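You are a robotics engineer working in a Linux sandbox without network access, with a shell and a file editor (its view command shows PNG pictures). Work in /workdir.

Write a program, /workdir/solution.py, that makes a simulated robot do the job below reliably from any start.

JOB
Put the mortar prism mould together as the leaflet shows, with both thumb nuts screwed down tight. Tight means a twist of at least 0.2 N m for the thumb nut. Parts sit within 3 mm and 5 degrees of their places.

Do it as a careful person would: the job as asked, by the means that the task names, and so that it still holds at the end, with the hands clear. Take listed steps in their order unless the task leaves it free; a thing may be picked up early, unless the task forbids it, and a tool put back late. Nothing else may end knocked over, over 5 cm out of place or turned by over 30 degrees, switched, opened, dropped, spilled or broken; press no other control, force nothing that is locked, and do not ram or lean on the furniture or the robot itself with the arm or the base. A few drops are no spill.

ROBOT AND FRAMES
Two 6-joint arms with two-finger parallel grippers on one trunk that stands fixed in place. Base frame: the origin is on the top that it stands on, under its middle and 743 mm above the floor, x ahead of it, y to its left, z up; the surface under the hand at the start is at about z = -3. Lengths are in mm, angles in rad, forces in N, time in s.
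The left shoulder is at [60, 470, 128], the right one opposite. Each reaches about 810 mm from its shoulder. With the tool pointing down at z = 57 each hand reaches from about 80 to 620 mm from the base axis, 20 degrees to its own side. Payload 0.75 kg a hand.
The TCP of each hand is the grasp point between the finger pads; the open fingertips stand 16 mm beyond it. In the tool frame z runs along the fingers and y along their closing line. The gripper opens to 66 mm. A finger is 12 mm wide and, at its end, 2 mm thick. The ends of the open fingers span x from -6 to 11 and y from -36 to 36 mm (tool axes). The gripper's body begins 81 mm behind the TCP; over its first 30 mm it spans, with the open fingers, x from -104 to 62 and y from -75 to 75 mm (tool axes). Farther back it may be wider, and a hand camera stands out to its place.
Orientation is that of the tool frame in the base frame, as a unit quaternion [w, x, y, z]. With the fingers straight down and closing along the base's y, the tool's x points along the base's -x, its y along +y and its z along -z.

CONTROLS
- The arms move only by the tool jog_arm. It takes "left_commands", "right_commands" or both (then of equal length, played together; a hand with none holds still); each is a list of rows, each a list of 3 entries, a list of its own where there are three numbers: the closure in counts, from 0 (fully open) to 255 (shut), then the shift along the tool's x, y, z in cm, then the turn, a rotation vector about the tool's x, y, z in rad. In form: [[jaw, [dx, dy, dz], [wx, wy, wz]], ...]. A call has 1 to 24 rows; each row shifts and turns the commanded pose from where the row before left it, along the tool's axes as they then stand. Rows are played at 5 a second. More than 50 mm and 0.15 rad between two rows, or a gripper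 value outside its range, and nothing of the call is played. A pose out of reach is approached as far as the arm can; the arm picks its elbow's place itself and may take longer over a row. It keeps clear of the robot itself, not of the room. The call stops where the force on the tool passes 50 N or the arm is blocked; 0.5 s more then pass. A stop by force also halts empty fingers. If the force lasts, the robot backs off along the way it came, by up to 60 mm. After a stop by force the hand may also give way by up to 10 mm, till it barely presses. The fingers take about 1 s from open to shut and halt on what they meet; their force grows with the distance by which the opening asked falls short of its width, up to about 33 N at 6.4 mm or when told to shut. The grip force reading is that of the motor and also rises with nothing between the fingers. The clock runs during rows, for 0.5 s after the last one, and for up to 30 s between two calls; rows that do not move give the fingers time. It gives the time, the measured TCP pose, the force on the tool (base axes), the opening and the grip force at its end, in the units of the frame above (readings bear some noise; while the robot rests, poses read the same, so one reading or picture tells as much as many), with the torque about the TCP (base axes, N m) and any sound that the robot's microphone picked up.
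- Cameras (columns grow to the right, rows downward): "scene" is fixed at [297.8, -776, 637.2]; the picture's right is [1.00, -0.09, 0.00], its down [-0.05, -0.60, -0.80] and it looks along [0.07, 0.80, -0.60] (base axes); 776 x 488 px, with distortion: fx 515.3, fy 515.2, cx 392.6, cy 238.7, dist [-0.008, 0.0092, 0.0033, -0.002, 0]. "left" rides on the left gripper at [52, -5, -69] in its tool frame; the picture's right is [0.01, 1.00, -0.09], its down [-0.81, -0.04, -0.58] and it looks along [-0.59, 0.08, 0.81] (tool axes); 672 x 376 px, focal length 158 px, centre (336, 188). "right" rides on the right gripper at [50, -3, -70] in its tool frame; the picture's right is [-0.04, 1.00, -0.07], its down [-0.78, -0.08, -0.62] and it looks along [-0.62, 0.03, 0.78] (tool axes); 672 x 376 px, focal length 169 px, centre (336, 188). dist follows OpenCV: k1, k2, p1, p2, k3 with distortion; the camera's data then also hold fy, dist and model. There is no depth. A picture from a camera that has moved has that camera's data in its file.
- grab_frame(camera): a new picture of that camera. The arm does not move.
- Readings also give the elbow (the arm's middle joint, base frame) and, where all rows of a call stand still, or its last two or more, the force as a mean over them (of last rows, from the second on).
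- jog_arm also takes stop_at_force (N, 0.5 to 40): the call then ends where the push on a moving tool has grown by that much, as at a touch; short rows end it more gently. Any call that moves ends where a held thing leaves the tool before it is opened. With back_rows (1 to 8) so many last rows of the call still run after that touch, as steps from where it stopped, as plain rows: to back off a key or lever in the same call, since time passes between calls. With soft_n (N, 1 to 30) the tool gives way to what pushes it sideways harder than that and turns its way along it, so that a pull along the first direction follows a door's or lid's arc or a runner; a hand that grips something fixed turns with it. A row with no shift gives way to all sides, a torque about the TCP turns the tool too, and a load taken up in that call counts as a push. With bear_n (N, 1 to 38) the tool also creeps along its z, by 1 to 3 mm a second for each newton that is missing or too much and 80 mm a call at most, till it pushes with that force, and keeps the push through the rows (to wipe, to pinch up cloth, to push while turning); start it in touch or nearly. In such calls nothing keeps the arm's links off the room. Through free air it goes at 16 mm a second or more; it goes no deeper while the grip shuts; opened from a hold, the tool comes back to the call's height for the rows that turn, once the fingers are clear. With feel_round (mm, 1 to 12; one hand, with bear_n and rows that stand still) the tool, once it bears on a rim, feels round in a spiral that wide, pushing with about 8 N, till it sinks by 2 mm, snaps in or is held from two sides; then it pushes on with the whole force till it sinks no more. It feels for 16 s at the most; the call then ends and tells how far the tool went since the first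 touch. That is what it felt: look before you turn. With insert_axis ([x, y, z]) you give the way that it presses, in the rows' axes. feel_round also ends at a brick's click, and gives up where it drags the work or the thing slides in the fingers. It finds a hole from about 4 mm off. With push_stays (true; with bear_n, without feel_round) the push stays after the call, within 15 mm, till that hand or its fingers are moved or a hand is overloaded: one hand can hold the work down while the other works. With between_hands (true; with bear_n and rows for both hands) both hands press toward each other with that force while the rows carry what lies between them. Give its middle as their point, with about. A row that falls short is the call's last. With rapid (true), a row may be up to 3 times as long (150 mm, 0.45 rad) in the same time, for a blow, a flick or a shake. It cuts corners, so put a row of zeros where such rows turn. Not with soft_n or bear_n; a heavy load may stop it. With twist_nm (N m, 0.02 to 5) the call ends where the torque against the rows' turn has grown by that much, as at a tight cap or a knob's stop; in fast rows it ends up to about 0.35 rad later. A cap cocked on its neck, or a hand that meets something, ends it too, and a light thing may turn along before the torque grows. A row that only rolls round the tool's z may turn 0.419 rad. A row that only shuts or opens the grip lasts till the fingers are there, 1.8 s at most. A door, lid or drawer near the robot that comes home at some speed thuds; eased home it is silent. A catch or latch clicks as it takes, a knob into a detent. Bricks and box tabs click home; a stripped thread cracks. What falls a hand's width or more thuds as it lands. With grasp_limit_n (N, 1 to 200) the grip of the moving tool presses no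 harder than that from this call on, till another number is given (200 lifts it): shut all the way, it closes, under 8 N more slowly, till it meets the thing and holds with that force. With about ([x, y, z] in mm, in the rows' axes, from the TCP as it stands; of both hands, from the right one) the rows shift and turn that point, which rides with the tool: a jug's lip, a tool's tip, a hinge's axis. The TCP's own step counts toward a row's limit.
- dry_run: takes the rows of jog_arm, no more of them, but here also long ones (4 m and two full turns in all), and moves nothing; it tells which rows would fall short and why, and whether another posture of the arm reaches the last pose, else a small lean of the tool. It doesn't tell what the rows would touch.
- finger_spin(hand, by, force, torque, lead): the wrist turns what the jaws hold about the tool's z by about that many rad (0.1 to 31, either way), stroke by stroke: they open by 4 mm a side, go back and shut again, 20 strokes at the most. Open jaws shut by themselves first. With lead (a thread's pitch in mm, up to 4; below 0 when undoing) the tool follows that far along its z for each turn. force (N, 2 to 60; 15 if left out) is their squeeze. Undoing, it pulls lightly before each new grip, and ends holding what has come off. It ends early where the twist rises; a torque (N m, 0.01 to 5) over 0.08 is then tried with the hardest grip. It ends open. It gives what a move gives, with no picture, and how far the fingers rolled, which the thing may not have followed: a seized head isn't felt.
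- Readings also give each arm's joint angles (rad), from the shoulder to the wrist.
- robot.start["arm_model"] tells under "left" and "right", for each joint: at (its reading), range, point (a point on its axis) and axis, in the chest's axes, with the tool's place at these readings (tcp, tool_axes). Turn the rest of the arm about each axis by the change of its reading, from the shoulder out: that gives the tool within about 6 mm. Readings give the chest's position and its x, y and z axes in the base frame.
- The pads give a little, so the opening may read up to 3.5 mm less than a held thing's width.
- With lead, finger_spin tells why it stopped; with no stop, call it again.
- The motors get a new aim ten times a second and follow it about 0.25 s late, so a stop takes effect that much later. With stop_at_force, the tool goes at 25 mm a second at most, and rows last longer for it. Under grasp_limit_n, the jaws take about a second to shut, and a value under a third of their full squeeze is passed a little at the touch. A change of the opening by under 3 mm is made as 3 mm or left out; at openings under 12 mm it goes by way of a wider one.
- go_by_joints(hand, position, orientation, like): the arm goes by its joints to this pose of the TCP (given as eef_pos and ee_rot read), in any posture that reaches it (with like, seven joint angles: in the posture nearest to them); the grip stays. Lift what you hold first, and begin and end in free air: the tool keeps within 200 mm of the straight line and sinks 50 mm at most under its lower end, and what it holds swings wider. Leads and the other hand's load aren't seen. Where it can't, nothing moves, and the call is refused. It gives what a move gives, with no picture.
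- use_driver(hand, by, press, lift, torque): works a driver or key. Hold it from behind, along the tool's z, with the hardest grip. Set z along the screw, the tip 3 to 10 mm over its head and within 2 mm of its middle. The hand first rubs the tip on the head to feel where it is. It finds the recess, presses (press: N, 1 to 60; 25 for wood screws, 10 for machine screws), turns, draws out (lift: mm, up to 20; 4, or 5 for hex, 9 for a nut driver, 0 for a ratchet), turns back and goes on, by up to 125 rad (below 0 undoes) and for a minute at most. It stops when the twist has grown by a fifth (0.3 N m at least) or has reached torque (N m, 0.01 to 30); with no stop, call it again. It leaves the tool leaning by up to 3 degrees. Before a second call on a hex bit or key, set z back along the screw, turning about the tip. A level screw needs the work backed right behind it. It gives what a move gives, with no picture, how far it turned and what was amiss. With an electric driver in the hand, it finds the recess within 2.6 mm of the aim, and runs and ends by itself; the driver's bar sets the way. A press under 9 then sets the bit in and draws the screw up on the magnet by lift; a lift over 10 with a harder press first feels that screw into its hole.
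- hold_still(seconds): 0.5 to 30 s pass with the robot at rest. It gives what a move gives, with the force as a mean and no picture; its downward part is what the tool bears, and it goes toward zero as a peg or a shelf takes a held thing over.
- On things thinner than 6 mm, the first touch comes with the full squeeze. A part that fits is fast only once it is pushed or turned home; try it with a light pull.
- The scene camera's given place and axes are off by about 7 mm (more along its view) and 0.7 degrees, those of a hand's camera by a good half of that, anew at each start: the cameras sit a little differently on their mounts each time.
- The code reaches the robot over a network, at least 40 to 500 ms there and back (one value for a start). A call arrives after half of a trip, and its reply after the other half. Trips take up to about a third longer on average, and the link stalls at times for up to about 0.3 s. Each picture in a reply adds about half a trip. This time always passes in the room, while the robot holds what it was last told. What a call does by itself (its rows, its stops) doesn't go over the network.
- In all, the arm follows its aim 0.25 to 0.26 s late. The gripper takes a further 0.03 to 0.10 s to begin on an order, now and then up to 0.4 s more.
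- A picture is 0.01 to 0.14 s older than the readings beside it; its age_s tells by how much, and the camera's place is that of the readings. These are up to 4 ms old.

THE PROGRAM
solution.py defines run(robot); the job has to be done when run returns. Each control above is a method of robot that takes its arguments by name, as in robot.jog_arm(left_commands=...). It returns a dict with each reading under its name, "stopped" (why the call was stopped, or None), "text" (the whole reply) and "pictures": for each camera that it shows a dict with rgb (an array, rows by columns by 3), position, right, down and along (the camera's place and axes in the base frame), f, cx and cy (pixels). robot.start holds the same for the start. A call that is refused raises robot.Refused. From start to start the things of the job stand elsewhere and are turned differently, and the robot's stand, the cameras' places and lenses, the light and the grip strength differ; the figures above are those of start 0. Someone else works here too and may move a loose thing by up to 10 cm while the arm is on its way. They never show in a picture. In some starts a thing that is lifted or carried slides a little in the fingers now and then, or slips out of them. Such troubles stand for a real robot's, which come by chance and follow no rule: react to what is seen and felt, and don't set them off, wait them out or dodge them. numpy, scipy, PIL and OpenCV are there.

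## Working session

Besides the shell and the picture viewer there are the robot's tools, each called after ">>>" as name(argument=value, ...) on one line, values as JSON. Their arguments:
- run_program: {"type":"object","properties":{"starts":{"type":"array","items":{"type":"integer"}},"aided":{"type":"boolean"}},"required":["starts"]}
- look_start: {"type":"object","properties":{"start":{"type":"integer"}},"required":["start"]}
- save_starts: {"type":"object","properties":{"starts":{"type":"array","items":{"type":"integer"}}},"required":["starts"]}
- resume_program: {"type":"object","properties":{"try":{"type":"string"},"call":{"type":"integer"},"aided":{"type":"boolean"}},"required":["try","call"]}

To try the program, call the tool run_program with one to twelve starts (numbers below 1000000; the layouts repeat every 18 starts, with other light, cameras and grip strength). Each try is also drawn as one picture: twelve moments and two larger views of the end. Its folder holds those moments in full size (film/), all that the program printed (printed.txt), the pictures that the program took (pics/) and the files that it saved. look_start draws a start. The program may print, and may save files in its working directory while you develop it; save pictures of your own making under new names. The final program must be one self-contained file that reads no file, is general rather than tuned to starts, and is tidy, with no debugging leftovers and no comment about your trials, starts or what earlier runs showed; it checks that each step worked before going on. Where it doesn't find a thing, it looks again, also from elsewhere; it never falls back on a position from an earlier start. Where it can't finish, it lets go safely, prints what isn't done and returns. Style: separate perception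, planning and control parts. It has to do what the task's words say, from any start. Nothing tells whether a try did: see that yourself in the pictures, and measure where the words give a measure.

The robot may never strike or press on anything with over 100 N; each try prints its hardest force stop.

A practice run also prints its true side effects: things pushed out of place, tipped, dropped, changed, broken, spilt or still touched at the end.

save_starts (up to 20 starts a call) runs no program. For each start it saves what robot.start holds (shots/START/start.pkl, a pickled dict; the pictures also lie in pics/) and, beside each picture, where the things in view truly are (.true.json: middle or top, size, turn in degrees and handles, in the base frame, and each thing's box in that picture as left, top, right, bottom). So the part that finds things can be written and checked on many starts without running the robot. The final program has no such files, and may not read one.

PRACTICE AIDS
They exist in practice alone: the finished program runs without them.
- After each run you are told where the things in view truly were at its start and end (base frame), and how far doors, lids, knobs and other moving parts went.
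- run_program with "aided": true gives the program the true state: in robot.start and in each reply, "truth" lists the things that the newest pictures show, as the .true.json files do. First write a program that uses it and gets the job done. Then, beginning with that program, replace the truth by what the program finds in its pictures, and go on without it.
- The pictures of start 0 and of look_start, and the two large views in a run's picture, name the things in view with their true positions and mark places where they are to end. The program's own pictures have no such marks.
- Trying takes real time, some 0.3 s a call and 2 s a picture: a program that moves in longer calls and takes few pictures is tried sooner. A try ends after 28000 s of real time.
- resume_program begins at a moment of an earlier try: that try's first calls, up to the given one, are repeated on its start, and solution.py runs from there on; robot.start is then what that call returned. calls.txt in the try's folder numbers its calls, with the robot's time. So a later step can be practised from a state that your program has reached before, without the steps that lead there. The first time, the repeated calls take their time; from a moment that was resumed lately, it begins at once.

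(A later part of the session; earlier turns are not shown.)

```bash
cd /workdir/dev; cat src/40_scene.py
```

```text
FLAT = pose_spread(4, 0.1, 0.05 * DEG, 3 * DEG)        # how well a part on a flat top is known
LOOSE = pose_spread(4, 3, 6 * DEG, 6 * DEG)            # a part that may lean on something
PROPPED = pose_spread(4, 1, 1.5 * DEG, 3 * DEG)        # ... once it has been seen from several sides
UPRIGHT = pose_spread(4, 0.5, 0.2 * DEG, 3 * DEG)
PLAY = {PLATE: pose_spread(0.3, 0.1, 0.1 * DEG, 0.5 * DEG), NUT: pose_spread(0.3, 3, 1 * DEG, 1 * DEG),
        DIVIDER: np.array([1.5, 0.4, 0.1, 1 * DEG, 0.05 * DEG, 0.3 * DEG]), BASE: FLAT * (0.4, 0.4, 1, 1, 1, 0.3)}
IN_HAND = np.array([3, 0.4, 3, 1 * DEG, 5 * DEG, 1 * DEG])
SIDEWAYS = IN_HAND * (0.003, 1, 0.003, 0.2, 0.002, 1)  # all that the long edges of a held divider tell
SEEN = 0.45                                            # the agreement at which a part counts as seen
SURE = 0.55                                            # ... and as found


def on_bench(points):
    return (60 < points[..., 0]) & (points[..., 0] < 700) & (np.abs(points[..., 1]) < 640)


def near_on_bench(about, radius, points):
    return on_bench(points) & (np.linalg.norm(points[..., :2] - about[:2], axis=-1) < radius)


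def mid_bench(points):
    return on_bench(points) & (np.abs(points[..., 1]) < 360)


class Scene:
    """What is known of the bench and the things on it."""

    def __init__(self):
        self.bench, self.scale = Bench(), Unknown(0.06, 1.0)
        self.base, self.parts, self.grey = None, [], {}
        self.stale = True                    # whether the whole bench has to be looked over
        self.fixtures = [Part("robot", Unknown(1, 1), self.bench, local, FLAT, shape) for local, shape in ROBOT_BODIES]

    @property
    def size(self):
        return self.scale.value[0]

    def obstacles(self):
        return [part for part in self.parts if not part.held] + self.fixtures

    def named(self, name):
        return [part for part in self.parts if part.name == name]

    def loose(self, name):
        return [part for part in self.named(name) if not part.fitted]

    def missing(self):
        return [name for name, count in KIT.items() for _ in range(count - len(self.named(name)))]

    def lying(self, name):
        """A part on its side over the origin, with its top toward x."""
        height, slope, spin = LYING[name]
        return shift(z=height * self.size) @ turn(y=slope * DEG) @ turn(z=spin * DEG) @ shift(*-self.size * SHAPES[name].middle)

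    def ground(self, part):
        """What is under a part's middle: the base or the bench."""
        under = np.r_[part.middle()[:2], self.base.middle()[2] - 5]
        return self.base if self.base.distance(under[None])[0] < 0 else self.bench

    def laid_flat(self, part):
        """The pose on its ground in which a part would lie if nothing propped it up."""
        back = inverse(self.ground(part).pose())
        return shift(*carry(back, part.middle())[:2]) @ turn(z=heading((back @ part.pose())[:, 2])) @ self.lying(part.name)

    def new_part(self, name, where, spread, scale=None):
        return Part(name, scale or self.scale, self.bench, inverse(self.bench.pose()) @ where, spread)

    def hand(self, tool, opening):
        """A hand as a thing to keep clear of."""
        return Part("hand", Unknown(1, 1), self.bench, inverse(self.bench.pose()) @ tool, FLAT, hand_shape(opening))

    def free_seats(self, name):
        taken = [part.seat for part in self.named(name)]
        return [seat for index, seat in enumerate(seats(self.base, name)) if index not in taken]

    def register(self, part):
        """Note a part's seat if it has one, and what that or the top under it says about its pose."""
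        where, middle, places = part.pose(), shift(*part.size * part.shape.middle), seats(self.base, part.name)
        if part.name == DIVIDER and where[2, 2] < 0:
            where = where @ middle @ turn(x=math.pi) @ inverse(middle)
        part.seat = next((index for index, seat in enumerate(places) if is_in(part, seat)), None)
        parent = self.ground(part)
        local, spread = inverse(parent.pose()) @ where, UPRIGHT
        x, y, z = (local @ middle)[:3, 3]
        if part.fitted:
            local, spread = local if part.name == NUT else places[part.seat].local, PLAY[part.name]
        elif lean(local) < 9 * DEG:
            height = z - middle[2, 3]
            local = shift(x, y, z - height * (height < 4)) @ turn(z=heading(local[:, 0])) @ inverse(middle)
        elif part.name == NUT and abs(local[2, 2]) < 0.5 and self.stands_alone(part, parent):
            local = self.laid_flat(part)
        else:
            spread = PROPPED
        part.place(parent, local, spread)

    def stands_alone(self, part, parent):
        """Whether a part has nothing to lean on. The rack, whose extent isn't known well, lies round its dividers."""
        return all(thing.distance(part.outline()).min() > (25 if thing.name == RACK else 6)
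                   for thing in self.obstacles() if thing not in (part, parent))

    def is_plausible(self, views, shape, poses):
        """For many poses at once, whether the shape has room there, rests on something and has the right colour."""
        inner, outer = (self.size * (shape.skin[:, :3] - depth * shape.skin[:, 3:]) @ poses[:, :3, :3].transpose(0, 2, 1)
                        + poses[:, None, :3, 3] for depth in (3.0, 0.0))
        height = inner[..., 2].min(1) - self.bench.height.value[0]
        plausible = height > (-9 if shape.brass else -2)
        if not shape.brass:
            upward = poses[:, 2, :3] @ shape.skin[:, 3:].T > 0.65
            plausible &= sum((view.lookup(view.steel, view.pixels(outer)) * upward).sum(1) for view in views) > 0
        points = inner[plausible].reshape(-1, 3)
        gaps = ([part.distance(points) for part in self.parts if not part.held]
                + [fixture.distance(points).clip(0) for fixture in self.fixtures if fixture.name == RACK])
        gap = np.min(gaps, 0).reshape(-1, len(shape.skin)).min(1)
        plausible[plausible] = (gap > -1) & (np.minimum(height[plausible], gap - 12 * (not shape.brass)) < 16)
        return plausible

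    def spot_base(self, view):
        """The base as one picture shows it, before the arm's errors are known; or None."""
        shape, top = SHAPES[BASE], self.bench.height.value[0] + BASE_THICKNESS
        lines = [line for z in (-20, 0, 20) for line in straight_lines([view], [(top + z, top + z)], (90, 330), mid_bench)]
        poses = poses_on_lines(shape, self.size, lines, [0])
        face = np.array(list(itertools.product(range(-120, 121, 30), range(-75, 76, 30), [0], [1])))
        pixels = view.pixels((face @ poses.transpose(0, 2, 1))[..., :3])
        grey = view.warmth < np.percentile(view.warmth[view.clear], (5, 70)).mean()
        plain = view.lookup(view.clear & grey & (np.linalg.norm(view.edge_field, axis=2) < 0.2), pixels).mean(1)
        found = []
        for index in np.argsort(-plain * rough_marks([view], shape, self.size, poses))[:6]:
            base = self.new_part(BASE, poses[index], pose_spread(20, 20, 4 * DEG, 5 * DEG))
            fit([(view, base)], [base.error], (), (12, 9, 6, 4, 3, 2))
            if plain[index] > 0.5 and in_sight(view, base) > 130 and agreement([view], base) > 0.65:
                found.append(base)
        return max(found, key=lambda base: agreement([view], base) * in_sight(view, base), default=None)

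    def find_base(self, views):
        """Place the base and bring the views that show it well into line with it; gives each hand's nearest."""
        spotted = {view: base for view in views if (base := self.spot_base(view))}
        if len(spotted) < 2:
            raise Trouble("the base isn't to be seen")
        middle = np.median([base.middle() for base in spotted.values()], 0)
        yaw = heading(min(spotted.values(), key=lambda base: norm(base.middle() - middle)).pose()[:, 0])
        local = shift(*middle[:2], BASE_THICKNESS * self.size) @ turn(z=yaw)
        self.base = Part(BASE, self.scale, self.bench, local, FLAT * (10, 10, 1, 1, 1, 3))
        self.parts, aligned = [self.base] + [part for part in self.parts if part.held], []
        for (view, base), half in itertools.product(spotted.items(), (0, math.pi)):
            miss = self.base.pose() @ turn(z=half) @ inverse(base.pose())
            if norm(base.middle() - self.base.middle()) < 70 and norm(rotation_vector(miss)) < 14 * DEG:
                drift = twist(view.drift.value) @ inverse(view.tool()) @ miss @ view.tool()
                view.drift.value = np.r_[drift[:3, 3], rotation_vector(drift)]
                aligned.append(view)
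        aligned.sort(key=lambda view: norm(view.tool()[:3, 3] - middle))
        return [view for model in {view.model for view in aligned} for view in [v for v in aligned if v.model is model][:4]]

    def calibrate(self, views, finger_sightings, reaches=(3, 4, 3, 2, 2, 1.5)):
        """Fit the arms' errors, the kit's scale and all parts to the views together."""
        models = dict.fromkeys(view.model for view in views)
        parts = [part for part in self.parts if not part.held]
        unknowns = ([self.scale, self.bench.height] + [part.error for part in parts] + [view.drift for view in views]
                    + [unknown for model in models for unknown in model.unknowns()])
        sightings = [(view, part) for part in parts for view in near(views, part, 20)]
        fit(finger_sightings + sightings, unknowns, self.parts, reaches)

    def recalibrate(self, views, finger_sightings):
        """Calibrate with each view back where its arm's errors put it, in case it has held on to wrong edges."""
        for view in views:
            view.drift.value[:] = 0
        self.calibrate(views, finger_sightings, (8, 6, 4, 3, 2, 1.5))

    def find_leaflet(self, views):
        """The leaflet stands in the hands' way."""
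        level, found = self.bench.height.value[0] + 7, []
        lines = straight_lines(views, [(level, level)], (100, 520), lambda points: on_bench(points) & (points[..., 0] > 380))
        for size in (0.92, 1.0, 1.08):
            poses = poses_on_lines(SHAPES[LEAFLET], size, lines[:40], [LEAFLET_SLOPE])
            for index in np.argsort(-rough_marks(views, SHAPES[LEAFLET], size, poses))[:3]:
                leaflet = self.new_part(LEAFLET, poses[index], pose_spread(20, 1, 0.05 * DEG, 3 * DEG), Unknown(0.06, size))
                fit([(view, leaflet) for view in views], [leaflet.error, leaflet.scale], (), (10, 7, 4, 3))
                found.append((agreement(views, leaflet, within=2.0), leaflet))
        mark, leaflet = max(found, key=lambda entry: entry[0], default=(0, None))
        say('   leaflet', np.array([m for m, _ in found]).round(2).tolist())  # DEV
        self.fixtures += [leaflet] * int(mark > SEEN)

    def add_rack(self):
        """The dividers stand on a low board that reaches out ahead of them."""
        dividers = [part for part in self.loose(DIVIDER) if part.parent is self.bench and part.local()[2, 3] > 4]
        if len(dividers) > 2 and all(fixture.name != RACK for fixture in self.fixtures):
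            x, y, _ = np.median([part.middle() for part in dividers], 0)
            yaw = np.median([math.atan(math.tan(heading(part.pose()[:, 0]))) for part in dividers])
            self.fixtures.append(Part(RACK, self.scale, self.bench, shift(x, y) @ turn(z=yaw), FLAT))

    def learn_colours(self, views):
        """Each camera has its own cast: find the warmth that parts steel from the bench, and how yellow that is."""
        grid = np.insert(np.mgrid[80:600:12.0, -500:500:12.0].reshape(2, -1).T, 2, self.base.middle()[2] - 3, 1)
        on_base = self.base.distance(grid) < 0
        for model in {view.model for view in views}:
            warmth, yellowness = np.stack([[view.lookup(np.where(view.clear, colour, np.nan), view.pixels(grid))
                                            for colour in (view.warmth, view.yellowness)] for view in views if view.model is model], 1)
            model.bench_yellowness = np.nanmedian(yellowness[:, ~on_base])
            self.grey[model] = 0.3 * np.nanmedian(warmth[:, on_base]) + 0.7 * np.nanmedian(warmth[:, ~on_base])

    def sort_pixels(self, view):
        """Mark a view's pixels as steel (1) or not (-1) where they show the bench, and where an edge would be new."""
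        height, width = view.clear.shape
        points = view.at_height(np.mgrid[2:width:4, 2:height:4].T, self.bench.height.value[0])
        free = on_bench(points) & view.shows(points, [fixture for fixture in self.fixtures if fixture.name != RACK])
        free = cv2.resize(free.astype(np.int8), (width, height), interpolation=cv2.INTER_NEAREST)
        view.steel = np.where(view.warmth < self.grey[view.model], free, -free)
        view.strange = (free > 0) & ~view.explained(self.parts)

    def guesses(self, name, views, region, tumbled):
        """Poses in which the pictures may show a part, best first."""
        level, shape = self.bench.height.value[0], (FALLEN_SHAPES if tumbled else SHAPES)[name]
        if name == NUT:
            spots = [spot for z in (14, 26, 44, 58) for spot in brass_spots(views, level + z, region, 5)]
            poses = np.reshape([nuts_about(views, self.size, spot) for spot in spots], (-1, 4, 4))
            return ranked(poses[self.is_plausible(views, shape, poses)], partial(nut_marks, views, self.size), shape.middle)
        if tumbled:
            heights = list(itertools.product(level + np.arange(0, 101, 4), repeat=2))
            lines = straight_lines(views, heights, (55, 230), region)
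            poses = poses_on_lines(shape, self.size, lines[:40], np.arange(0, 360, 15) * DEG)
        else:
            heights = [(level + (WALL_HEIGHT + z) * self.size,) * 2 for z in (0, RACK_TOP, BASE_THICKNESS)]
            poses = poses_on_lines(shape, self.size, straight_lines(views, heights, (55, 200), region)[:250], [0])
            poses = poses[poses[:, 2, 3] < level + 20]
        marks_of = partial(rough_marks, views, shape, self.size)
        poses = ranked(poses[self.is_plausible(views, shape, poses)], marks_of, shape.middle)[:200]
        return ranked(best_variants(poses, lengthwise(shape, 2), marks_of), marks_of, shape.middle)

    def fitted_to(self, views, part):
        fit([(view, part) for view in near(views, part)], [part.error], self.parts, (6, 4, 3, 2, 1.5))
        return part

    def candidates(self, name, views, region, tumbled):
        """Parts fitted to the pictures from the free seats and the best guesses that differ, a few at each place."""
        tried = []
        for seat in self.free_seats(name):
            yield self.fitted_to(views, Part(name, self.scale, seat.parent, seat.local, PLAY[name]))
        for where in self.guesses(name, views, region, tumbled):
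            part = self.new_part(name, where, LOOSE if tumbled else UPRIGHT)
            gaps = [other.distance(carry(part.matrix(), part.shape.skin[:, :3])) for other in tried]
            if sum(gap.min() < 8 for gap in gaps) < 4 + 6 * tumbled and all(gap.max() > 3 for gap in gaps):
                tried.append(self.new_part(name, where, LOOSE))
                yield self.fitted_to(views, part)
                if name != NUT and abs(part.pose()[2, 2]) < 0.5:
                    yield self.fitted_to(views, self.new_part(name, self.ground(part).pose() @ self.laid_flat(part), UPRIGHT))
            if len(tried) > (50 if name == NUT else 24) + 3 * len(self.missing()):
                return

    def evidence(self, views, part):
        """How much the pictures speak for a new part; it is there if that is above zero."""
        close = near(views, part)
        if not self.is_plausible(close, part.shape, part.pose()[None])[0]:
            return 0.0
        propped = part.name != NUT and part.error.spread[3] > 2 * DEG
        return (agreement(close, part, self.parts, 1.1, 25) - SURE - 0.07 * propped) * part.shape.samples[:, 6].sum()

    def search(self, views, names, tumbled, region=on_bench):
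        """Look for missing parts of these names: standing upright, or however they may lie."""
        names = [name for name in names if name in self.missing()]
        for view in views * bool(names):
            self.sort_pixels(view)
        found = [part for name in names for part in self.candidates(name, views, region, tumbled)]
        say('   search', tumbled, names, len(found), [(p.name[0], round(float(self.evidence(views, p) / p.shape.samples[:, 6].sum() + SURE), 2), p.middle().round().tolist()) for p in sorted(found, key=lambda p: -(self.evidence(views, p) or -999))[:3]]) if found else 0  # DEV
        for part in sorted(found, key=lambda part: (part.parent is self.bench, -self.evidence(views, part))):
            if part.name in self.missing() and self.evidence(views, part) > 0 and novelty(near(views, part), part, self.parts) > 0.55:
                say('     new', part.name, part.middle(), 'lean %.0f' % (lean(part.pose()) / DEG), 'novelty %.2f' % novelty(near(views, part), part, self.parts), '%.2f' % agreement(near(views, part), part, self.parts))  # DEV
                self.parts.append(part)
                self.register(part)

    def review(self, views):
        """Fit the parts in sight to these views, and forget those that aren't there."""
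        shown = [part for part in self.parts if not part.held
                 and sum(in_sight(view, part, self.parts) for view in near(views, part)) > (70 if part.name == NUT else 130)]
        if self.base in shown:
            self.base.place(self.bench, self.base.local(), FLAT)
            self.refit(near(views, self.base)[::-1], self.base)
        for part in shown:
            part.place(part.parent, part.local(), part.error.spread)
        fit([(view, part) for part in shown for view in near(views, part)],
            [view.drift for view in views] + [part.error for part in shown], self.parts, (5, 4, 3, 2, 2, 1.5))
        for part in shown:
            mark = agreement(near(views, part), part, self.parts, 1.1)
            say('     review', part.name, part.seat, part.middle(), '%.2f' % mark, fmt(part.error.value))  # DEV
            twice = sum(norm(other.middle() - part.middle()) < 6 for other in self.named(part.name)) > 1
            if twice or mark < (SEEN if part.fitted or part is self.base else SURE):
                self.parts.remove(part)
                self.stale |= part is self.base
            elif part is not self.base:
                self.register(part)

    def establish(self, views, finger_sightings):
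        """Find the arms' errors and all things anew, from views of the whole bench.

        The parts tell more of the errors than the base alone does, so they are looked for afresh as those get known.
        """
        self.parts = [part for part in self.parts if part.held or part.fitted or part is self.base]
        if self.base not in self.parts or not any(part.fitted for part in self.parts):
            self.calibrate(self.find_base(views), finger_sightings)
        self.stale = False
        self.recalibrate(views, finger_sightings)
        self.learn_colours(views)
        self.find_leaflet(views)
        known = len(self.parts)
        for _ in range(3):
            del self.parts[known:]
            self.search(views, (PLATE, DIVIDER), False)
            self.recalibrate(views, finger_sightings)
        self.search(views, (PLATE, DIVIDER), False)
        self.add_rack()
        self.search(views, (NUT,), True)
        self.review(views)

    def least_seen(self, views, about, tried):
        """The untried place that most needs a look: one that these views show badly, not far from a point."""
        grid = np.insert(np.mgrid[110:600:15.0, -540:541:15.0].reshape(2, -1).T, 2, self.bench.height.value[0] + 26, 1)
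        things = self.obstacles()
        grid = grid[np.min([thing.distance(grid) for thing in things], 0) > 10.5]
        seen = sum(view.shows(grid, things) * (260 / (np.linalg.norm(grid - view.tool()[:3, 3], axis=1) + 90)) ** 3 for view in views)
        seen += sum(9 * (np.linalg.norm(grid - place, axis=1) < 70) for place in tried)
        return grid[np.argmin(seen + (np.linalg.norm(grid - about, axis=1) / 260) ** 2)]

    @staticmethod
    def follow_end(view, part, pushed):
        """A held divider shows only one end. Gives how far that has sunk.

        Where the divider has been pushed, it has tipped. Else it has slid, which in leaning fingers tips it a little.
        """
        drops, pads = np.arange(26, -16, -0.25), shift(*PAD_MIDDLE)
        tipping = 1.0 if pushed else np.clip(part.pose()[0, 2], 0, 0.3)
        poses = np.array([pads @ turn(y=tipping * drop / (0.9 * DIVIDER_X * part.size)) @ inverse(pads)
                          @ part.pose() @ shift(z=(tipping - 1) * drop) for drop in drops])
        likely = 0.4 * (np.abs(drops) < 1.3) + 0.05 * drops.clip(None, 0) - 9 * (drops > 18)
        drop = drops[np.argmax(end_marks(view, part.size, poses) + likely)]
        drop *= abs(drop) > 1.3
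        part.place(part.parent, poses[drops == drop][0], SIDEWAYS)
        note('end', view, namedtuple('S', 'parts')([part]), drop) if pushed or drop else 0  # DEV
        return drop

    def follow_slide(self, view, part):
        """Fit a held part anew. If it doesn't show well where it was, it may have slid down in the fingers."""
        held, outcomes = part.pose(), []
        for slide in (0, 7, 14, 21):
            if not outcomes or outcomes[0][0] < 0.62:
                part.place(part.parent, shift(*-slide * view.tool()[2, :3]) @ held, IN_HAND)
                outcomes.append((self.refit([view], part) - 0.08 * bool(slide), part.pose()))
        part.place(part.parent, max(outcomes, key=lambda outcome: outcome[0])[1], IN_HAND)
        say('     slide', [round(o[0], 2) for o in outcomes], fmt(difference(part.pose(), held))) if len(outcomes) > 1 else 0  # DEV

    def refit_lengthwise(self, views, part):
        """Long edges match anywhere along their line: move a part along itself if its ends show better there."""
        found, spread, outcomes = part.local(), part.error.spread, []
        for step in lengthwise(part.shape, 6):
            trial = Part(part.name, self.scale, part.parent, found @ step, spread, part.shape)
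            fit([(view, trial) for view in views], [trial.error], (), (4, 3, 2, 1.5))
            outcomes.append((agreement(views, trial), trial.local()))
        mark, local = max(outcomes, key=lambda outcome: outcome[0])
        if mark > agreement(views, part) + 0.08:
            say('     LENGTHWISE %.2f -> %.2f' % (agreement(views, part), mark), fmt(difference(local, found)))  # DEV
            part.place(part.parent, local, spread)

    def refit(self, views, part):
        """Fit a part anew, which may lie some way off in the last view; the base with all that is fitted on it.

        Gives the agreement.
        """
        view, group = views[-1], [part] + [other for other in self.parts if other.fitted and other.parent is part]
        unknowns = [member.error for member in group] + ([] if part.held else [view.drift] + [v.wobble for v in views])
        frame = view.frames()[int(part.held)]
        to_parent = inverse(frame if part.held else frame @ part.parent.pose())[:3, :3]
        depth = carry(frame, part.middle() if part.held else np.r_[view.tool()[:2, 3], part.middle()[2]])[2]
        step = to_parent @ np.r_[best_shift(view, group, self.parts, 16), 0] * depth / view.focal
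        guesses = [part.error.value.copy(), part.error.value + np.r_[step * (part.error.spread[:3] > 1), 0, 0, 0]]

        def judge():
            weights = np.array([in_sight(view, member, self.parts) for member in group]) + 1e-9
            return np.average([agreement([view], member, self.parts) for member in group], weights=weights)

        return best_of(unknowns, guesses, partial(fit, list(itertools.product(views, group)), unknowns, self.parts,
                                                  (7, 5, 4, 3, 2, 1.5)), judge)
```

```bash
cd /workdir/dev; cat src/50_plan.py
```

```text
# ======================================================================================
# Planning
# ======================================================================================

# One hand takes a part by a grasp (the tool's pose in the part's frame) of some kind, and sets it on a place.
Move = namedtuple("Move", "side kind part grasp place")

EDGEWISE = "edgewise"                    # the kind of grasp for a part that has fallen over
FULL_OPENING = 66.0
HOVER, LOW_HOVER = 75.0, 45.0
MOVE_COST = 4.0
# Where the left hand looks at first (the right one likewise): x, y, the camera's height and its yaw.
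SURVEY = ((250, 440, 290, 1.4), (430, 400, 290, 0.0), (420, 200, 290, -0.9), (230, 350, 270, -0.7), (250, 240, 280, 0.6),
          (300, 130, 240, 2.3), (360, 0, 290, 1.2), (300, -20, 330, 0.0), (240, -40, 250, -0.9), (290, 40, 260, -2.2))


def grip_width(part, kind=None):
    return (EDGE_WIDTH if kind == EDGEWISE else GRIP_WIDTH)[part.name] * part.size


def approach_opening(part, kind=None):
    return grip_width(part, kind) + (16 if part.name == NUT else 20)


def nut_grasp(size, yaw, tilt):
    """Taken from its side, the head lies near the fingertips, so that they keep off the bench."""
    head = shift(z=size * (NUT_TOP + HEAD_BOTTOM) / 2)
    return head @ down(yaw) @ turn(y=tilt) @ (shift(z=-4) if abs(tilt) < 30 * DEG else shift(-2, 0, -8))


def grasps(part, where):
    """The ways to hold a part that rests in this pose: (kind, grasp, dislike).

    Grasps of one kind hold the part alike, since they differ only by its symmetry.
    """
    if part.name == NUT:
        yaws = [(yaw * DEG, 0.0) for yaw in range(0, 360, 30)]
        if abs(where[2, 2]) < 0.8:
            yaws = [(heading(where[2]) + (half + roll) * DEG, (roll / 10) ** 2) for half in (0, 180) for roll in range(-18, 19, 9)]
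        for tilt in (0, 10, -10, 20, -20, 45, -45, 52, -52, 60, -60, 75, -75, 90, -90, 110, -110, 135, -135):
            yield from ((tilt, nut_grasp(part.size, yaw, tilt * DEG), dislike + 2 * (abs(tilt) > 90)) for yaw, dislike in yaws)
        return
    wall = shift(z=(WALL_HEIGHT - 9) * part.size)
    if part.name == PLATE:
        wall = wall @ shift((WALL_INNER + WALL_OUTER) / 2 * part.size) @ turn(z=math.pi / 2)
    asides = (0, -16, 16, -26, 26) if lean(where) > 20 * DEG else (0,)
    for flip, tilt, aside in itertools.product((0, 1), range(-40, 41, 10), asides):
        grasp = wall @ shift(aside) @ down(flip * math.pi) @ turn(y=tilt * DEG) @ shift(-3)
        yield (flip * (part.name == PLATE), tilt), grasp, ((tilt - 15) / 35) ** 2 + (aside / 20) ** 2


def edge_grasps(part):
    """A fallen end plate is taken by its foot, and a divider by its long edges, leaving room for the other hand."""
    if part.name == PLATE:
        spots = [shift((FOOT_END - 18) * part.size, 0, FOOT_TOP / 2 * part.size) @ turn(z=math.pi / 2)]
    else:
        spots = [shift(z=WALL_HEIGHT / 2 * part.size) @ turn(z=yaw) for yaw in (0, math.pi)]
    liked = 30 * (part.name == DIVIDER)
    for spot, yaw, tilt in itertools.product(spots, (0, math.pi), range(-40, 41, 10)):
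        grasp = spot @ turn(x=math.pi / 2) @ down(yaw) @ shift(-tilt * liked / 130) @ turn(y=tilt * DEG) @ shift(-5, 0, -12)
        yield EDGEWISE, grasp, ((abs(tilt) - liked) / 15) ** 2


def before(tool, distance):
    """The pose from which a tool comes to this one: from above, or along its pads if they lean much."""
    roll = tool[2, 1] * is_rolled(tool)
    return shift(*distance * unit(UP - roll * tool[:3, 1])) @ tool


def is_rolled(tool):
    return abs(tool[2, 1]) > 0.35


class Planner:
    """Chooses hands, grasps, stops on the way and paths that keep clear of everything."""

    def __init__(self, scene, models):
        self.scene, self.models = scene, models
        self.mishaps = []                    # the tool's poses at all troubles so far

    def random(self):
        """Each trouble brings other random choices."""
        return np.random.default_rng(len(self.mishaps))

    def wariness(self, tool):
        """A cost for poses like those in which something went wrong."""
        return sum(2.5 * math.exp(-norm((tool - other)[:2, 3]) / 30 - norm((tool - other)[:3, :3]) / 0.4) for other in self.mishaps)

    def room(self, model, postures, balls, ignored=None, others=()):
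        """For each posture, the gap between the arm with these balls on its tool and the nearest thing."""
        points = []
        for joints in postures:
            elbow, wrist = model.chain(joints)[2][[2, 4]]
            points.append(np.vstack([carry(model.tool(joints), balls[:, :3]), np.linspace(wrist, elbow, 7)]))
        points = np.vstack(points)
        gaps = [thing.distance(points) for thing in (*self.scene.obstacles(), *others) if thing is not ignored]
        gaps = np.min(gaps + [points[:, 2] - self.scene.bench.height.value], 0)
        return (gaps.reshape(len(postures), -1) - np.r_[balls[:, 3], [45] * 7]).min(1)

    @staticmethod
    def headroom(model, tool):
        """How far the tool can go up."""
        for height in np.arange(HOVER, 0, -10):
            if model.leeway(model.joints_for(before(tool, height))) > 0:
                return height
        return 0.0

    def outlook(self, model, tool, part):
        """This pose of a tool, drawn back till its camera sees both ends of a part."""
        back = shift(*8 * unit(tool[:3, 0] * (1, 1, 0)))
        for _ in range(10):
            seen, joints = carry(inverse(tool @ model.mount()), part.outline()), model.joints_for(back @ tool)
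            if ((-seen[:, 1] / seen[:, 2]).max() < 0.75 * model.half_view or model.leeway(joints) < 0
                    or self.room(model, [joints], hand_balls(approach_opening(part)))[0] < 15):
                break
            tool = back @ tool
        return tool

    def drawn_in(self, model, tool, load):
        """This pose of a tool, drawn toward the shoulder till that can lift the load, as far as the way is free."""
        inward = shift(*10 * unit((model.shoulder - tool[:3, 3]) * (1, 1, 0)))
        points = carry(tool, load.outline()) + 3 * UP
        while model.burden(model.joints_for(tool), load.weight) > 0.2:
            points = carry(inward, points)
            if min(thing.distance(points).min() for thing in self.scene.obstacles()) < 2:
                break
            tool = inward @ tool
        return tool

    def holds(self, part, place, manner=None, others=()):
        """The best hold of each hand and kind on a part at this place: {(side, kind): (cost, grasp)}."""
        where, balls, best = place_pose(place), hand_balls(approach_opening(part, manner)), {}
        choices = edge_grasps(part) if manner == EDGEWISE else grasps(part, where)
        choices = [(kind, grasp, dislike) for kind, grasp, dislike in choices if (where @ grasp)[2, 2] < -0.4]
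        if part.name == NUT and place.entry:
            choices = [(tilt, grasp, 1.5 * math.sqrt(abs(tilt))) for tilt, grasp, _ in choices if abs(tilt) < 30]
        for side, model in self.models.items():
            found, postures = [], []
            for kind, grasp, dislike in choices:
                if norm(carry(where @ grasp, (0, 0, -model.lengths[2])) - model.shoulder) > sum(model.lengths[:2]) + 20:
                    continue
                path = [model.joints_for(before(where @ grasp, z)) for z in (0, max(LOW_HOVER, place.entry + 20))]
                leeway = min(model.leeway(joints) for joints in path)
                if leeway > 0.02:
                    strain = 3 * math.exp(model.burden(path[0], part.weight) / 0.7)
                    found.append((kind, grasp, dislike + strain + self.wariness(where @ grasp) + 7 * math.exp(-leeway / 0.15)))
                    postures += path
            gaps = self.room(model, postures, balls, part, others).reshape(-1, 2).min(1) if found else []
            for (kind, grasp, cost), gap in zip(found, gaps):
                cost += 2 * math.exp(-gap / 3)
                if gap > -7 and cost < best.get((side, kind), (math.inf,))[0]:
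                    best[side, kind] = cost, grasp
        return best

    def easiest(self, part, place, manner=None):
        """The best hold on a part at this place, as a route of one move."""
        routes = [(cost, [Move(*key, part, grasp, place)]) for key, (cost, grasp) in self.holds(part, place, manner).items()]
        return min(routes, key=lambda route: route[0], default=(math.inf, []))

    def is_free(self, part, place):
        """Whether a part has room at a place."""
        points = carry(place_pose(place), part.size * part.shape.samples[::3, :3])
        return all(thing.distance(points).min() > (3 if place.entry else 38 if thing.name == RACK else 22)
                   for thing in self.scene.obstacles() if thing not in (part, place.parent) and not (place.entry and (thing.fitted or thing.name not in KIT)))

    def rests(self, part, count):
        """Free places to set a part down, so as to take it anew or with the other hand."""
        scene, random = self.scene, self.random()
        attitudes = [np.eye(4)] + [scene.lying(NUT)] * (part.name == NUT)
        places = [Place(scene.base, shift(x, y), 0) for x in (-25, 25) for y in (-55, 0, 55) if part.name == NUT]
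        for _ in range(60 * count):
            x, y, yaw = random.uniform(110, 480), random.normal(0, 150), random.uniform(0, 2 * math.pi)
            places.append(Place(scene.bench, shift(x, y) @ turn(z=yaw) @ attitudes[len(places) % len(attitudes)], 0))
        return list(itertools.islice(filter(partial(self.is_free, part), places), count))

    def route(self, part, first_holds, goals, direct=True):
        """The cheapest way from one of the first holds to one of the goals: its cost and its moves."""
        places = [None] + [goal for goal in goals if self.is_free(part, goal)]
        holds, count = [first_holds] + [self.holds(part, place) for place in places[1:]], len(places) - 1
        cost, moves = self.cheapest(part, places, holds, count, direct)
        if cost > 2 * MOVE_COST + 2 and holds[0] and any(holds[1:]):
            rests = self.rests(part, 40)
            cost, moves = self.cheapest(part, places + rests, holds + [self.holds(part, r) for r in rests], count, direct)
        return cost, moves

    def way_out(self, part):
        """How to draw a part into the open: a hand, its pose with shut fingertips on the part, and the shift."""
        things = [thing for thing in self.scene.obstacles() if thing not in (part, part.parent)]
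        tips, found = part.middle() + UP * (14 + 50 - part.distance([part.middle() + 50 * UP])[0]), []

        def gaps(way):
            """The room round the shifted part's outline and round its middle."""
            return np.min([[thing.distance(carry(way, points)).min() for points in (part.outline(), [part.middle()])]
                           for thing in things], 0)

        for yaw in heading(part.pose()[:, 2]) + np.arange(16) * math.pi / 8:
            for length in range(30, 271, 30):
                way = turn(z=yaw) @ shift(length) @ turn(z=-yaw)
                if (gaps(way) < gaps(np.eye(4)).clip(None, (4, 22)) - 6).any() or not on_bench(carry(way, part.outline())).all():
                    break
                gain = min(gaps(way)[1], 55) - length / 20
                for (side, model), half, tilt in itertools.product(self.models.items(), (0, math.pi), (0, 0.5)):
                    tool = shift(*tips) @ down(yaw + half) @ shift(z=14) @ turn(y=tilt) @ shift(z=-14)
                    postures = [model.joints_for(where) for where in (before(tool, LOW_HOVER), tool, way @ tool)]
                    leeway = min(map(model.leeway, postures))
                    if leeway > 0.05 and self.room(model, postures, hand_balls(0), part).min() > -3:
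                        found.append((gain + 5 * min(leeway, 0.6) - tilt, side, tool, way))
        if not found:
            raise Trouble(f"no hand can get at the {part.name}")
        return max(found, key=lambda entry: entry[0])[1:]

    def meeting(self, model, part):
        """A posture in which an arm holds out its load so that the other can take it by its wall, and that one's move."""
        scene, random, found = self.scene, self.random(), []
        opening = grip_width(part, EDGEWISE) + 8
        for x, y, z, yaw, roll, tilt in random.uniform((220, -70, 110, 0, 0.7, -0.7), (440, 70, 240, 6.3, 0.9, 0.7), (1500, 6)):
            tool = shift(x, y, z) @ down(yaw) @ turn(x=roll * np.sign(part.pose()[1, 2])).T @ turn(y=tilt)
            joints, where = model.joints_for(tool), tool @ part.pose()
            leeway = min(model.leeway(joints), model.leeway(model.joints_for(tool @ shift(z=-LOW_HOVER))))
            if where[1, 2] * np.sign(model.shoulder[1]) > -0.5 or leeway < 0.1 or len(found) > 150:
                continue
            if self.room(model, [joints], np.vstack([hand_balls(opening), (0, 0, 0, 90)]))[0] > 10:
                place = Place(scene.bench, inverse(scene.bench.pose()) @ where, 0)
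                found += [(cost + 7 * math.exp(-leeway / 0.15) + z / 100, joints, Move(side, kind, part, grasp, None))
                          for (side, kind), (cost, grasp) in self.holds(part, place, None, [scene.hand(tool, opening)]).items()
                          if side != model.side]
        if not found:
            raise Trouble("the hands can't meet")
        return min(found, key=lambda entry: entry[0])[1:]

    def stroke(self, model, nut):
        """The tool's attitude at the start of a stroke that turns a nut, and the wrist's roll at its start and end.

        The tool leans no more than the arm's reach demands. Then its strokes are short, so that
        its pads stay nearly flat on the head.
        """
        top = carry(nut.matrix(), (0, 0, NUT_TOP))
        out = unit((top - model.shoulder) * (1, 1, 0))
        for tilt in np.arange(30) * DEG:
            joints = model.joints_for(shift(*top) @ turn(*tilt * np.cross(out, UP)) @ down(heading(out)))
            if joints[2] > 0.4:
                break
        rolls = np.linspace(model.limits[5, 0] + 0.2, model.limits[5, 1] - 0.2, 60)
        postures = [np.r_[joints[:5], roll] for roll in rolls]
        level = np.array([abs(model.tool(posture)[2, 1]) for posture in postures]) < math.sin(9 * DEG)
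        gaps = self.room(model, postures, hand_balls(approach_opening(nut))[12:], nut)
        runs = [list(run) for good, run in itertools.groupby(range(len(rolls)), lambda k: level[k] and gaps[k] > 0) if good]
        if not runs:
            raise Trouble("the hand has no room to turn the nut")
        run = max(runs, key=len)
        return pose(model.tool(postures[run[0]])[:3, :3]), rolls[run[0]], rolls[run[-1]]

    @staticmethod
    def cheapest(part, places, holds, goal_count, direct):
        """Dijkstra's search from the first place to one of the goals, which come next in the list."""
        frontier, closed = {0: (0.0, [])}, set()
        while frontier:
            here = min(frontier, key=lambda index: frontier[index][0])
            cost, moves = frontier.pop(here)
            if 0 < here <= goal_count:
                return cost, moves
            closed.add(here)
            for there in set(range(0 if here or direct else goal_count + 1, len(places))) - closed:
                for key in holds[here].keys() & holds[there].keys():
                    (taking, grasp), (setting, other) = holds[here][key], holds[there][key]
                    total = cost + MOVE_COST + taking + setting
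                    if total < frontier.get(there, (math.inf,))[0]:
                        place = places[there]._replace(local=places[there].local @ pose(other[:3, :3] @ grasp[:3, :3].T))
                        frontier[there] = total, moves + [Move(*key, part, grasp, place)]
        return math.inf, []

    def viewpoint(self, model, target, height, yaw, aside):
        """A posture whose camera looks at the target from that height, as steeply as the arm can; or None."""
        out = unit((target - model.shoulder) * (1, 1, 0))
        for back in range(0, 400, 15):
            tilt = np.cross(out, UP) * 0.7 * math.atan2(back, height)
            tool = (shift(*target + height * UP - back * out) @ turn(*tilt) @ down(heading(out) + yaw)
                    @ shift(aside) @ shift(*-model.given_mount[:3, 3]))
            joints = model.joints_for(tool)
            if model.leeway(joints) > 0.15 and self.room(model, [joints], hand_balls(FULL_OPENING))[0] > 30:
                return joints
        return None

    @staticmethod
    def gate(model, joints, height, radius):
        """The posture with the tool raised to a height and the wrist drawn in to a radius."""
        tool = model.reckoned(joints)
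        out = (carry(tool, (0, 0, -model.lengths[2])) - model.shoulder) * (1, 1, 0)
        step = UP * max(20, height - tool[2, 3]) - unit(out) * max(0, norm(out) - radius)
        return model.solve(shift(*step) @ tool).clip(model.limits[:, 0] + 0.1, model.limits[:, 1] - 0.1)

    def path(self, model, start, end, opening, load, others):
        """Postures that lead from start to end with room to spare."""
        balls = hand_balls(opening)
        if load:
            balls = np.vstack([balls, np.pad(load.outline(), ((0, 0), (0, 1)))])
        paths = [[end]]
        for height, radius in ((140, 540), (170, 470), (210, 380), (260, 480), (150, 300)):
            first, last = (self.gate(model, joints, height, radius) for joints in (start, end))
            paths += [[first, end], [last, end], [first, last, end]]
        at_ends, best = self.room(model, [start, end], balls, None, others), (-math.inf, None)
        for path in paths:
            postures = np.vstack([np.linspace(a, b, 3 + int(joint_distance(a, b) / 30)) for a, b in zip([start] + path, path)])
            if min(model.leeway(joints) for joints in path[:-1] or [end]) < min(0, model.leeway(end)):
                continue
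            wanted = [min(25, at_ends[0] - 3 + 0.1 * joint_distance(start, joints),
                          at_ends[1] - 3 + 0.1 * joint_distance(end, joints)) for joints in postures]
            spare = (self.room(model, postures, balls, None, others) - wanted).min()
            if spare >= 0:
                return path
            best = max(best, (spare, path), key=lambda outcome: outcome[0])
        if best[0] < -18:
            raise Trouble(f"the {model.side} arm has no free way")
        return best[1]
```

```bash
cd /workdir/dev; cat src/60_control.py
```

```text
# ======================================================================================
# Control
# ======================================================================================

STIFFNESS = np.array([150, 150, 125, 60, 80, 60])      # N m per rad, about
FRICTION = np.array([0, 1.8, 1.4, 0, 0.2, 0])          # N m, about
MOST_LEAD = np.array([0.085, 0.11, 0.11, 0.2, 0.15, 0.2])
MOST_WAIST_PUSH = 0.03                                 # more lead than that would shove the base
SHUT = 255


class Arm:
    """Moves one arm.

    Its joints are soft and stick, so their aims lead the readings by an amount that is found by
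    feedback. Waist, shoulder and elbow stick most; the wrist makes up for their sideways error.
    """

    def __init__(self, robot, side):
        self.robot, self.side = robot, side
        self.model = ArmModel(robot.start, side)
        self.reading = robot.start
        self.aim = self.joints()
        self.wrist_lead = np.zeros(3)
        self.idle_lead = np.zeros(6)         # at which the joints are slack hereabouts
        self.following = np.full(3, 0.5)     # the share of its last steps that each big joint made
        self.jaw = 0
        self.load = None                     # the part in the hand

    def joints(self):
        return self.model.read(self.reading)

    def tool(self):
        return self.model.tool(self.joints())

    def opening(self):
        return self.reading[self.side + "_gripper_width"]

    def weight(self):
        return self.load.weight if self.load else 0.0

    def friction(self):
        """About what the joints' friction adds to the force reading on the way down, in N."""
        return FRICTION @ np.abs(np.linalg.solve(self.model.jacobian(self.joints(), self.tool()[:3, 3]), (0, 0, 1000, 0, 0, 0)))

    def pressing(self):
        """About how hard the hand and its load bear on what is under them, in N."""
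        return self.reading[self.side + "_ft_force"][2] + self.weight() - self.friction()

    def pulling(self):
        return -self.pressing() - 2 * self.friction()

    def picture(self):
        return self.robot.grab_frame(camera=self.side)["pictures"][self.side]

    def view_of(self, picture):
        """The view of a picture from a place of its own."""
        self.model.forget_drift(0.5)
        return View(self.model, picture, self.opening())

    def look(self):
        return View(self.model, self.picture(), self.opening())

    def play(self, aims):
        """Send the aim through these postures, one row each, or more rows where they lie far apart."""
        rows = []
        for aim in aims:
            for count in itertools.count(1):
                poses = [self.model.reckoned(joints) for joints in np.linspace(self.aim, aim, count + 1)]
                steps = [inverse(a) @ b for a, b in zip(poses, poses[1:])]
                if all(norm(s[:3, 3]) < 45 and norm(rotation_vector(s)) < 0.145 for s in steps):
                    break
            rows += [[self.jaw, (s[:3, 3] / 10).tolist(), rotation_vector(s).tolist()] for s in steps]
            self.aim = np.array(aim)
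        for first in range(0, len(rows), 24):
            self.send(rows[first:first + 24])
        if (np.abs(self.aim - self.joints() - self.sag_lead(self.aim)) > MOST_LEAD).any():
            self.give_in()

    def send(self, rows):
        self.reading = self.robot.jog_arm(**{self.side + "_commands": rows})
        if self.reading["stopped"]:
            self.aim, self.idle_lead = self.joints(), np.zeros(6)
            raise Trouble(f"the {self.side} arm was {self.reading['stopped']}")
        if "out of reach" in self.reading["text"]:
            self.give_in()
        if self.load and self.opening() < 2:
            raise Trouble(f"the {self.load.name} slipped out of the {self.side} hand")

    def give_in(self):
        """Put the aim where the arm is. Rows can't be trusted with that, since they only shift the aim."""
        self.aim, self.idle_lead = self.joints(), np.zeros(6)
        tool = self.model.reckoned(self.aim)
        orientation = np.roll(Rotation.from_matrix(tool[:3, :3]).as_quat(), 1)
        with contextlib.suppress(self.robot.Refused):
            self.reading = self.robot.go_by_joints(hand=self.side, position=tool[:3, 3].tolist(), orientation=orientation.tolist(),
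                                                   like=list(self.reading[self.side + "_joint angles"]))
            say('   gave in', ((self.aim - self.joints()) * 1e3).round())  # DEV
        raise Trouble(f"the {self.side} arm doesn't follow its aim")

    def roll(self, angle):
        """Turn the wrist alone to this angle. Gives the torque against it at the end, friction included."""
        step = angle - self.aim[5]
        count = math.ceil(abs(step) / 0.4 + 1e-9)
        self.aim[5] = angle
        self.send([[self.jaw, [0, 0, 0], [0, 0, step / count]]] * count)
        return -np.sign(step) * self.tool()[:3, 2] @ self.reading[self.side + "_moment"]

    def choose_opening(self, opening):
        """The fingers go there during the next move."""
        self.jaw = round(SHUT * (1 - min(opening, FULL_OPENING) / FULL_OPENING))

    def set_opening(self, opening):
        """Move the fingers. An arm that holds or touches something is relaxed first, so that it doesn't spring aside."""
        if self.jaw == SHUT or self.pressing() > 0:
            self.play([np.r_[(self.joints() + self.idle_lead)[:5], self.aim[5]]])
            self.wrist_lead = self.idle_lead[3:].copy()
        self.choose_opening(opening)
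        self.play([self.aim] * 2)

    def sag_lead(self, joints):
        """The lead with which the joints bear the load."""
        lever = self.model.jacobian(joints, self.model.reckoned(joints)[:3, 3])[2]
        return lever / 1000 * self.weight() / STIFFNESS

    def swing(self, joints):
        """Go to a posture by the joints' shortest way."""
        end = joints + self.sag_lead(joints)
        count = math.ceil(joint_distance(self.aim, end) / (28 if self.load else 40))
        share = (1 - np.cos(np.linspace(0, math.pi, count + 3)[1:])) / 2
        self.play(self.aim + share[:, None] * (end - self.aim))
        self.learn_idle_lead(1.0)
        self.wrist_lead = (self.sag_lead(joints) + 0.7 * self.idle_lead)[3:]
        self.following[:] = 0.5

    def learn_idle_lead(self, share):
        """In free air, the leads lie round the idle ones; those of shoulder and elbow scatter widely."""
        lead = (self.aim - self.joints() - self.sag_lead(self.aim)) * (1, 0.4, 0.4, 1, 1, 1)
        self.idle_lead += share * (lead - self.idle_lead)

    def slide(self, goal, pace=12.0):
        """Take the tool to a pose along a straight line, at about that many mm a row."""
        start, lead = self.tool(), self.aim - self.joints()
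        count = math.ceil(max(norm(difference(goal, start) * (1, 1, 1, 300, 300, 100)), 1) / pace)
        self.play([self.model.joints_for(between(start, goal, (k + 1) / count)) + lead for k in range(count)])

    def nudge(self, miss, point, rise=0.0, stir=0.0, steady=False):
        """One step of feedback that makes up for the miss at a point, and goes up or down by the rise.

        With stir, the wrist also takes the point round a circle that wide and twists a little.
        A steady step leaves waist and elbow alone, since they move by jerks.
        """
        before = self.joints()
        effect = self.model.jacobian(np.maximum(before, (-4, -4, 0.25, -4, 0.2, -4)), point)
        sideways = effect[[0, 1, 5]]
        correction, travel = np.linalg.solve(effect, np.c_[miss, (0, 0, rise, 0, 0, 0)]).T[:, :3]
        slack = np.array([0.003, 0.002, 0.003])
        step = travel + 0.7 * (correction - correction.clip(-slack, slack))
        if steady:
            step = np.array([0, rise / effect[2, 1], 0])
        step *= 0.04 / max(0.04, abs(step[2]))
        step += (1 - self.following) * step.clip((-0.002, -0.004, -0.002), (0.002, 0.004, 0.002))
        wound = self.aim[0] - before[0] - self.idle_lead[0]
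        step[0] = np.clip(wound + step[0], -MOST_WAIST_PUSH, MOST_WAIST_PUSH) - wound
        expected = self.following * step
        wrist = before[3:] + np.linalg.solve(sideways[:, 3:], miss[[0, 1, 5]] - sideways[:, :3] @ expected)
        aim = np.r_[self.aim[:3] + step, wrist + self.wrist_lead]
        angle = np.arange(14 if stir else 0) * math.pi / 5
        circle = stir * np.array([np.cos(angle), np.sin(angle), 0.012 * np.sin(1.5 * angle)])
        self.play([aim + np.r_[0, 0, 0, turns] for turns in np.linalg.solve(sideways[:, 3:], circle).T] + [aim])
        after = self.joints()
        self.wrist_lead = (self.wrist_lead + (0.8, 0.45, 0.9) * (wrist - after[3:])).clip(-0.05, 0.05)
        made = ((after - before)[:3] * step + 1e-6 * self.following) / (step ** 2 + 1e-6)
        self.following += 0.6 * (made.clip(0, 1) - self.following)
        say('       nudge', fmt(miss), 'rise %.1f stir %.1f' % (rise, stir), 'z %.1f' % self.tool()[2, 3], 'press %.1f' % self.pressing(), self.following.round(1), ((self.aim - after) * 1e3).round())  # DEV

    def miss(self, goal, frame):
        """For a frame that rides with the tool: its height over its goal, its other miss, and its place."""
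        now = self.tool() @ frame
        miss = difference(goal, now)
        return -miss[2], miss * (1, 1, 0, 1, 1, 1), now[:3, 3]

    def settle(self, goal, frame=np.eye(4), across=0.8, within=1.5):
        """Nudge till the frame lies at its goal, or rests on something. Gives the height left."""
        behind, (_, miss, point) = 0.0, self.miss(goal, frame)
        if norm(miss[3:5]) > 3 * DEG:
            self.slide(pose(goal[:3, :3], point) @ inverse(frame), 6.0)
        for _ in range(22):
            height, miss, point = self.miss(goal, frame)
            touching = self.pressing() > 4
            there = abs(height) < within or (height > 0 and behind > 6 and touching)
            if there and (np.abs(miss) < (1 + 1.5 * touching) * pose_spread(across, 1, 1.5 * DEG, across * DEG)).all():
                break
            if height > -within and self.pressing() > 12:
                break
            rise = 0.0 if there else float(np.clip(-0.65 * height, -14, 14))
            self.nudge(miss, point, rise)
            self.learn_idle_lead(0.25)
            behind = max(0.0, 0.8 * behind - rise - (height - self.miss(goal, frame)[0]))
        return self.miss(goal, frame)[0]

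    def drag(self, goal):
        """Take most of a standing load's weight and slide it along the bench."""
        if norm((goal - self.tool())[:2, 3]) > 1:
            for _ in range(3):
                self.nudge(np.zeros(6), self.tool()[:3, 3], 5.0, steady=True)
            self.slide(goal, 6.0)

    def lift(self, rise, frame=np.eye(4)):
        """Go straight up out of a seat, without dragging on it while the joints take the load."""
        goal = shift(z=rise) @ self.tool() @ frame
        self.following[:] = 0
        for _ in range(25):
            height, miss, point = self.miss(goal, frame)
            if height > 0:
                return
            if self.pulling() > 15:
                break
            self.nudge(miss, point, 5.0)
        raise Trouble(f"the {self.side} hand doesn't come up")

    def insert(self, seat, frame, entry, home, depth=math.inf, guided=False):
        """Lower a frame into its seat, till it rests less than the home height over it. Gives the height left.

        It waits to be in line before the height of the entry, stirs gently where it hangs, and goes
        no further than the depth below the entry. Where it is guided, it lets the seat lead it.
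        """
        behind, stirs, waits = 0.0, 0, 0
        for _ in range(80):
            height, miss, point = self.miss(seat, frame)
            resting = self.pressing() > 0.5 * self.weight() + (2 if behind > 4 else 13)
            if (resting and height < home) or stirs > 8 or height < entry - depth:
                break
            off = norm(miss[:2]) + 50 * abs(miss[5])
            step, stir = (min(8.0, max(2.0, 0.5 * (height - entry - 3))) if height > entry - 3 else 3.5), 0.0
            if entry and entry < height < entry + 2 + 2 * off and off > 0.8 + 0.06 * waits and not resting:
                step, waits = 0.0, waits + 1
            elif resting:
                stirs += 1
                step, stir = 1.0 * (self.pressing() < self.weight() + 5), 0.9 + 0.25 * stirs
            steady = entry - 4 < height < entry + 6 and entry > 0 and off < 4
            if height < entry - 4:
                miss[:2] -= miss[:2].clip(-0.5, 0.5)
            say('     ins h %.1f behind %.1f' % (height, behind))  # DEV
            self.nudge(miss * (0, 0, 0, 1, 1, 0) if guided else miss, point, -step, stir, steady)
            sunk = height - self.miss(seat, frame)[0]
            behind = max(0.0, 0.9 * behind + step - sunk) if not stir else 5.0 * (sunk < 1)
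            stirs *= sunk < 2.5
        return self.miss(seat, frame)[0]

    def bear_down(self):
        """Press lightly on what the fingers hold."""
        for _ in range(4):
            if self.pressing() < 1:
                self.nudge(np.zeros(6), self.tool()[:3, 3], -2.0)
```

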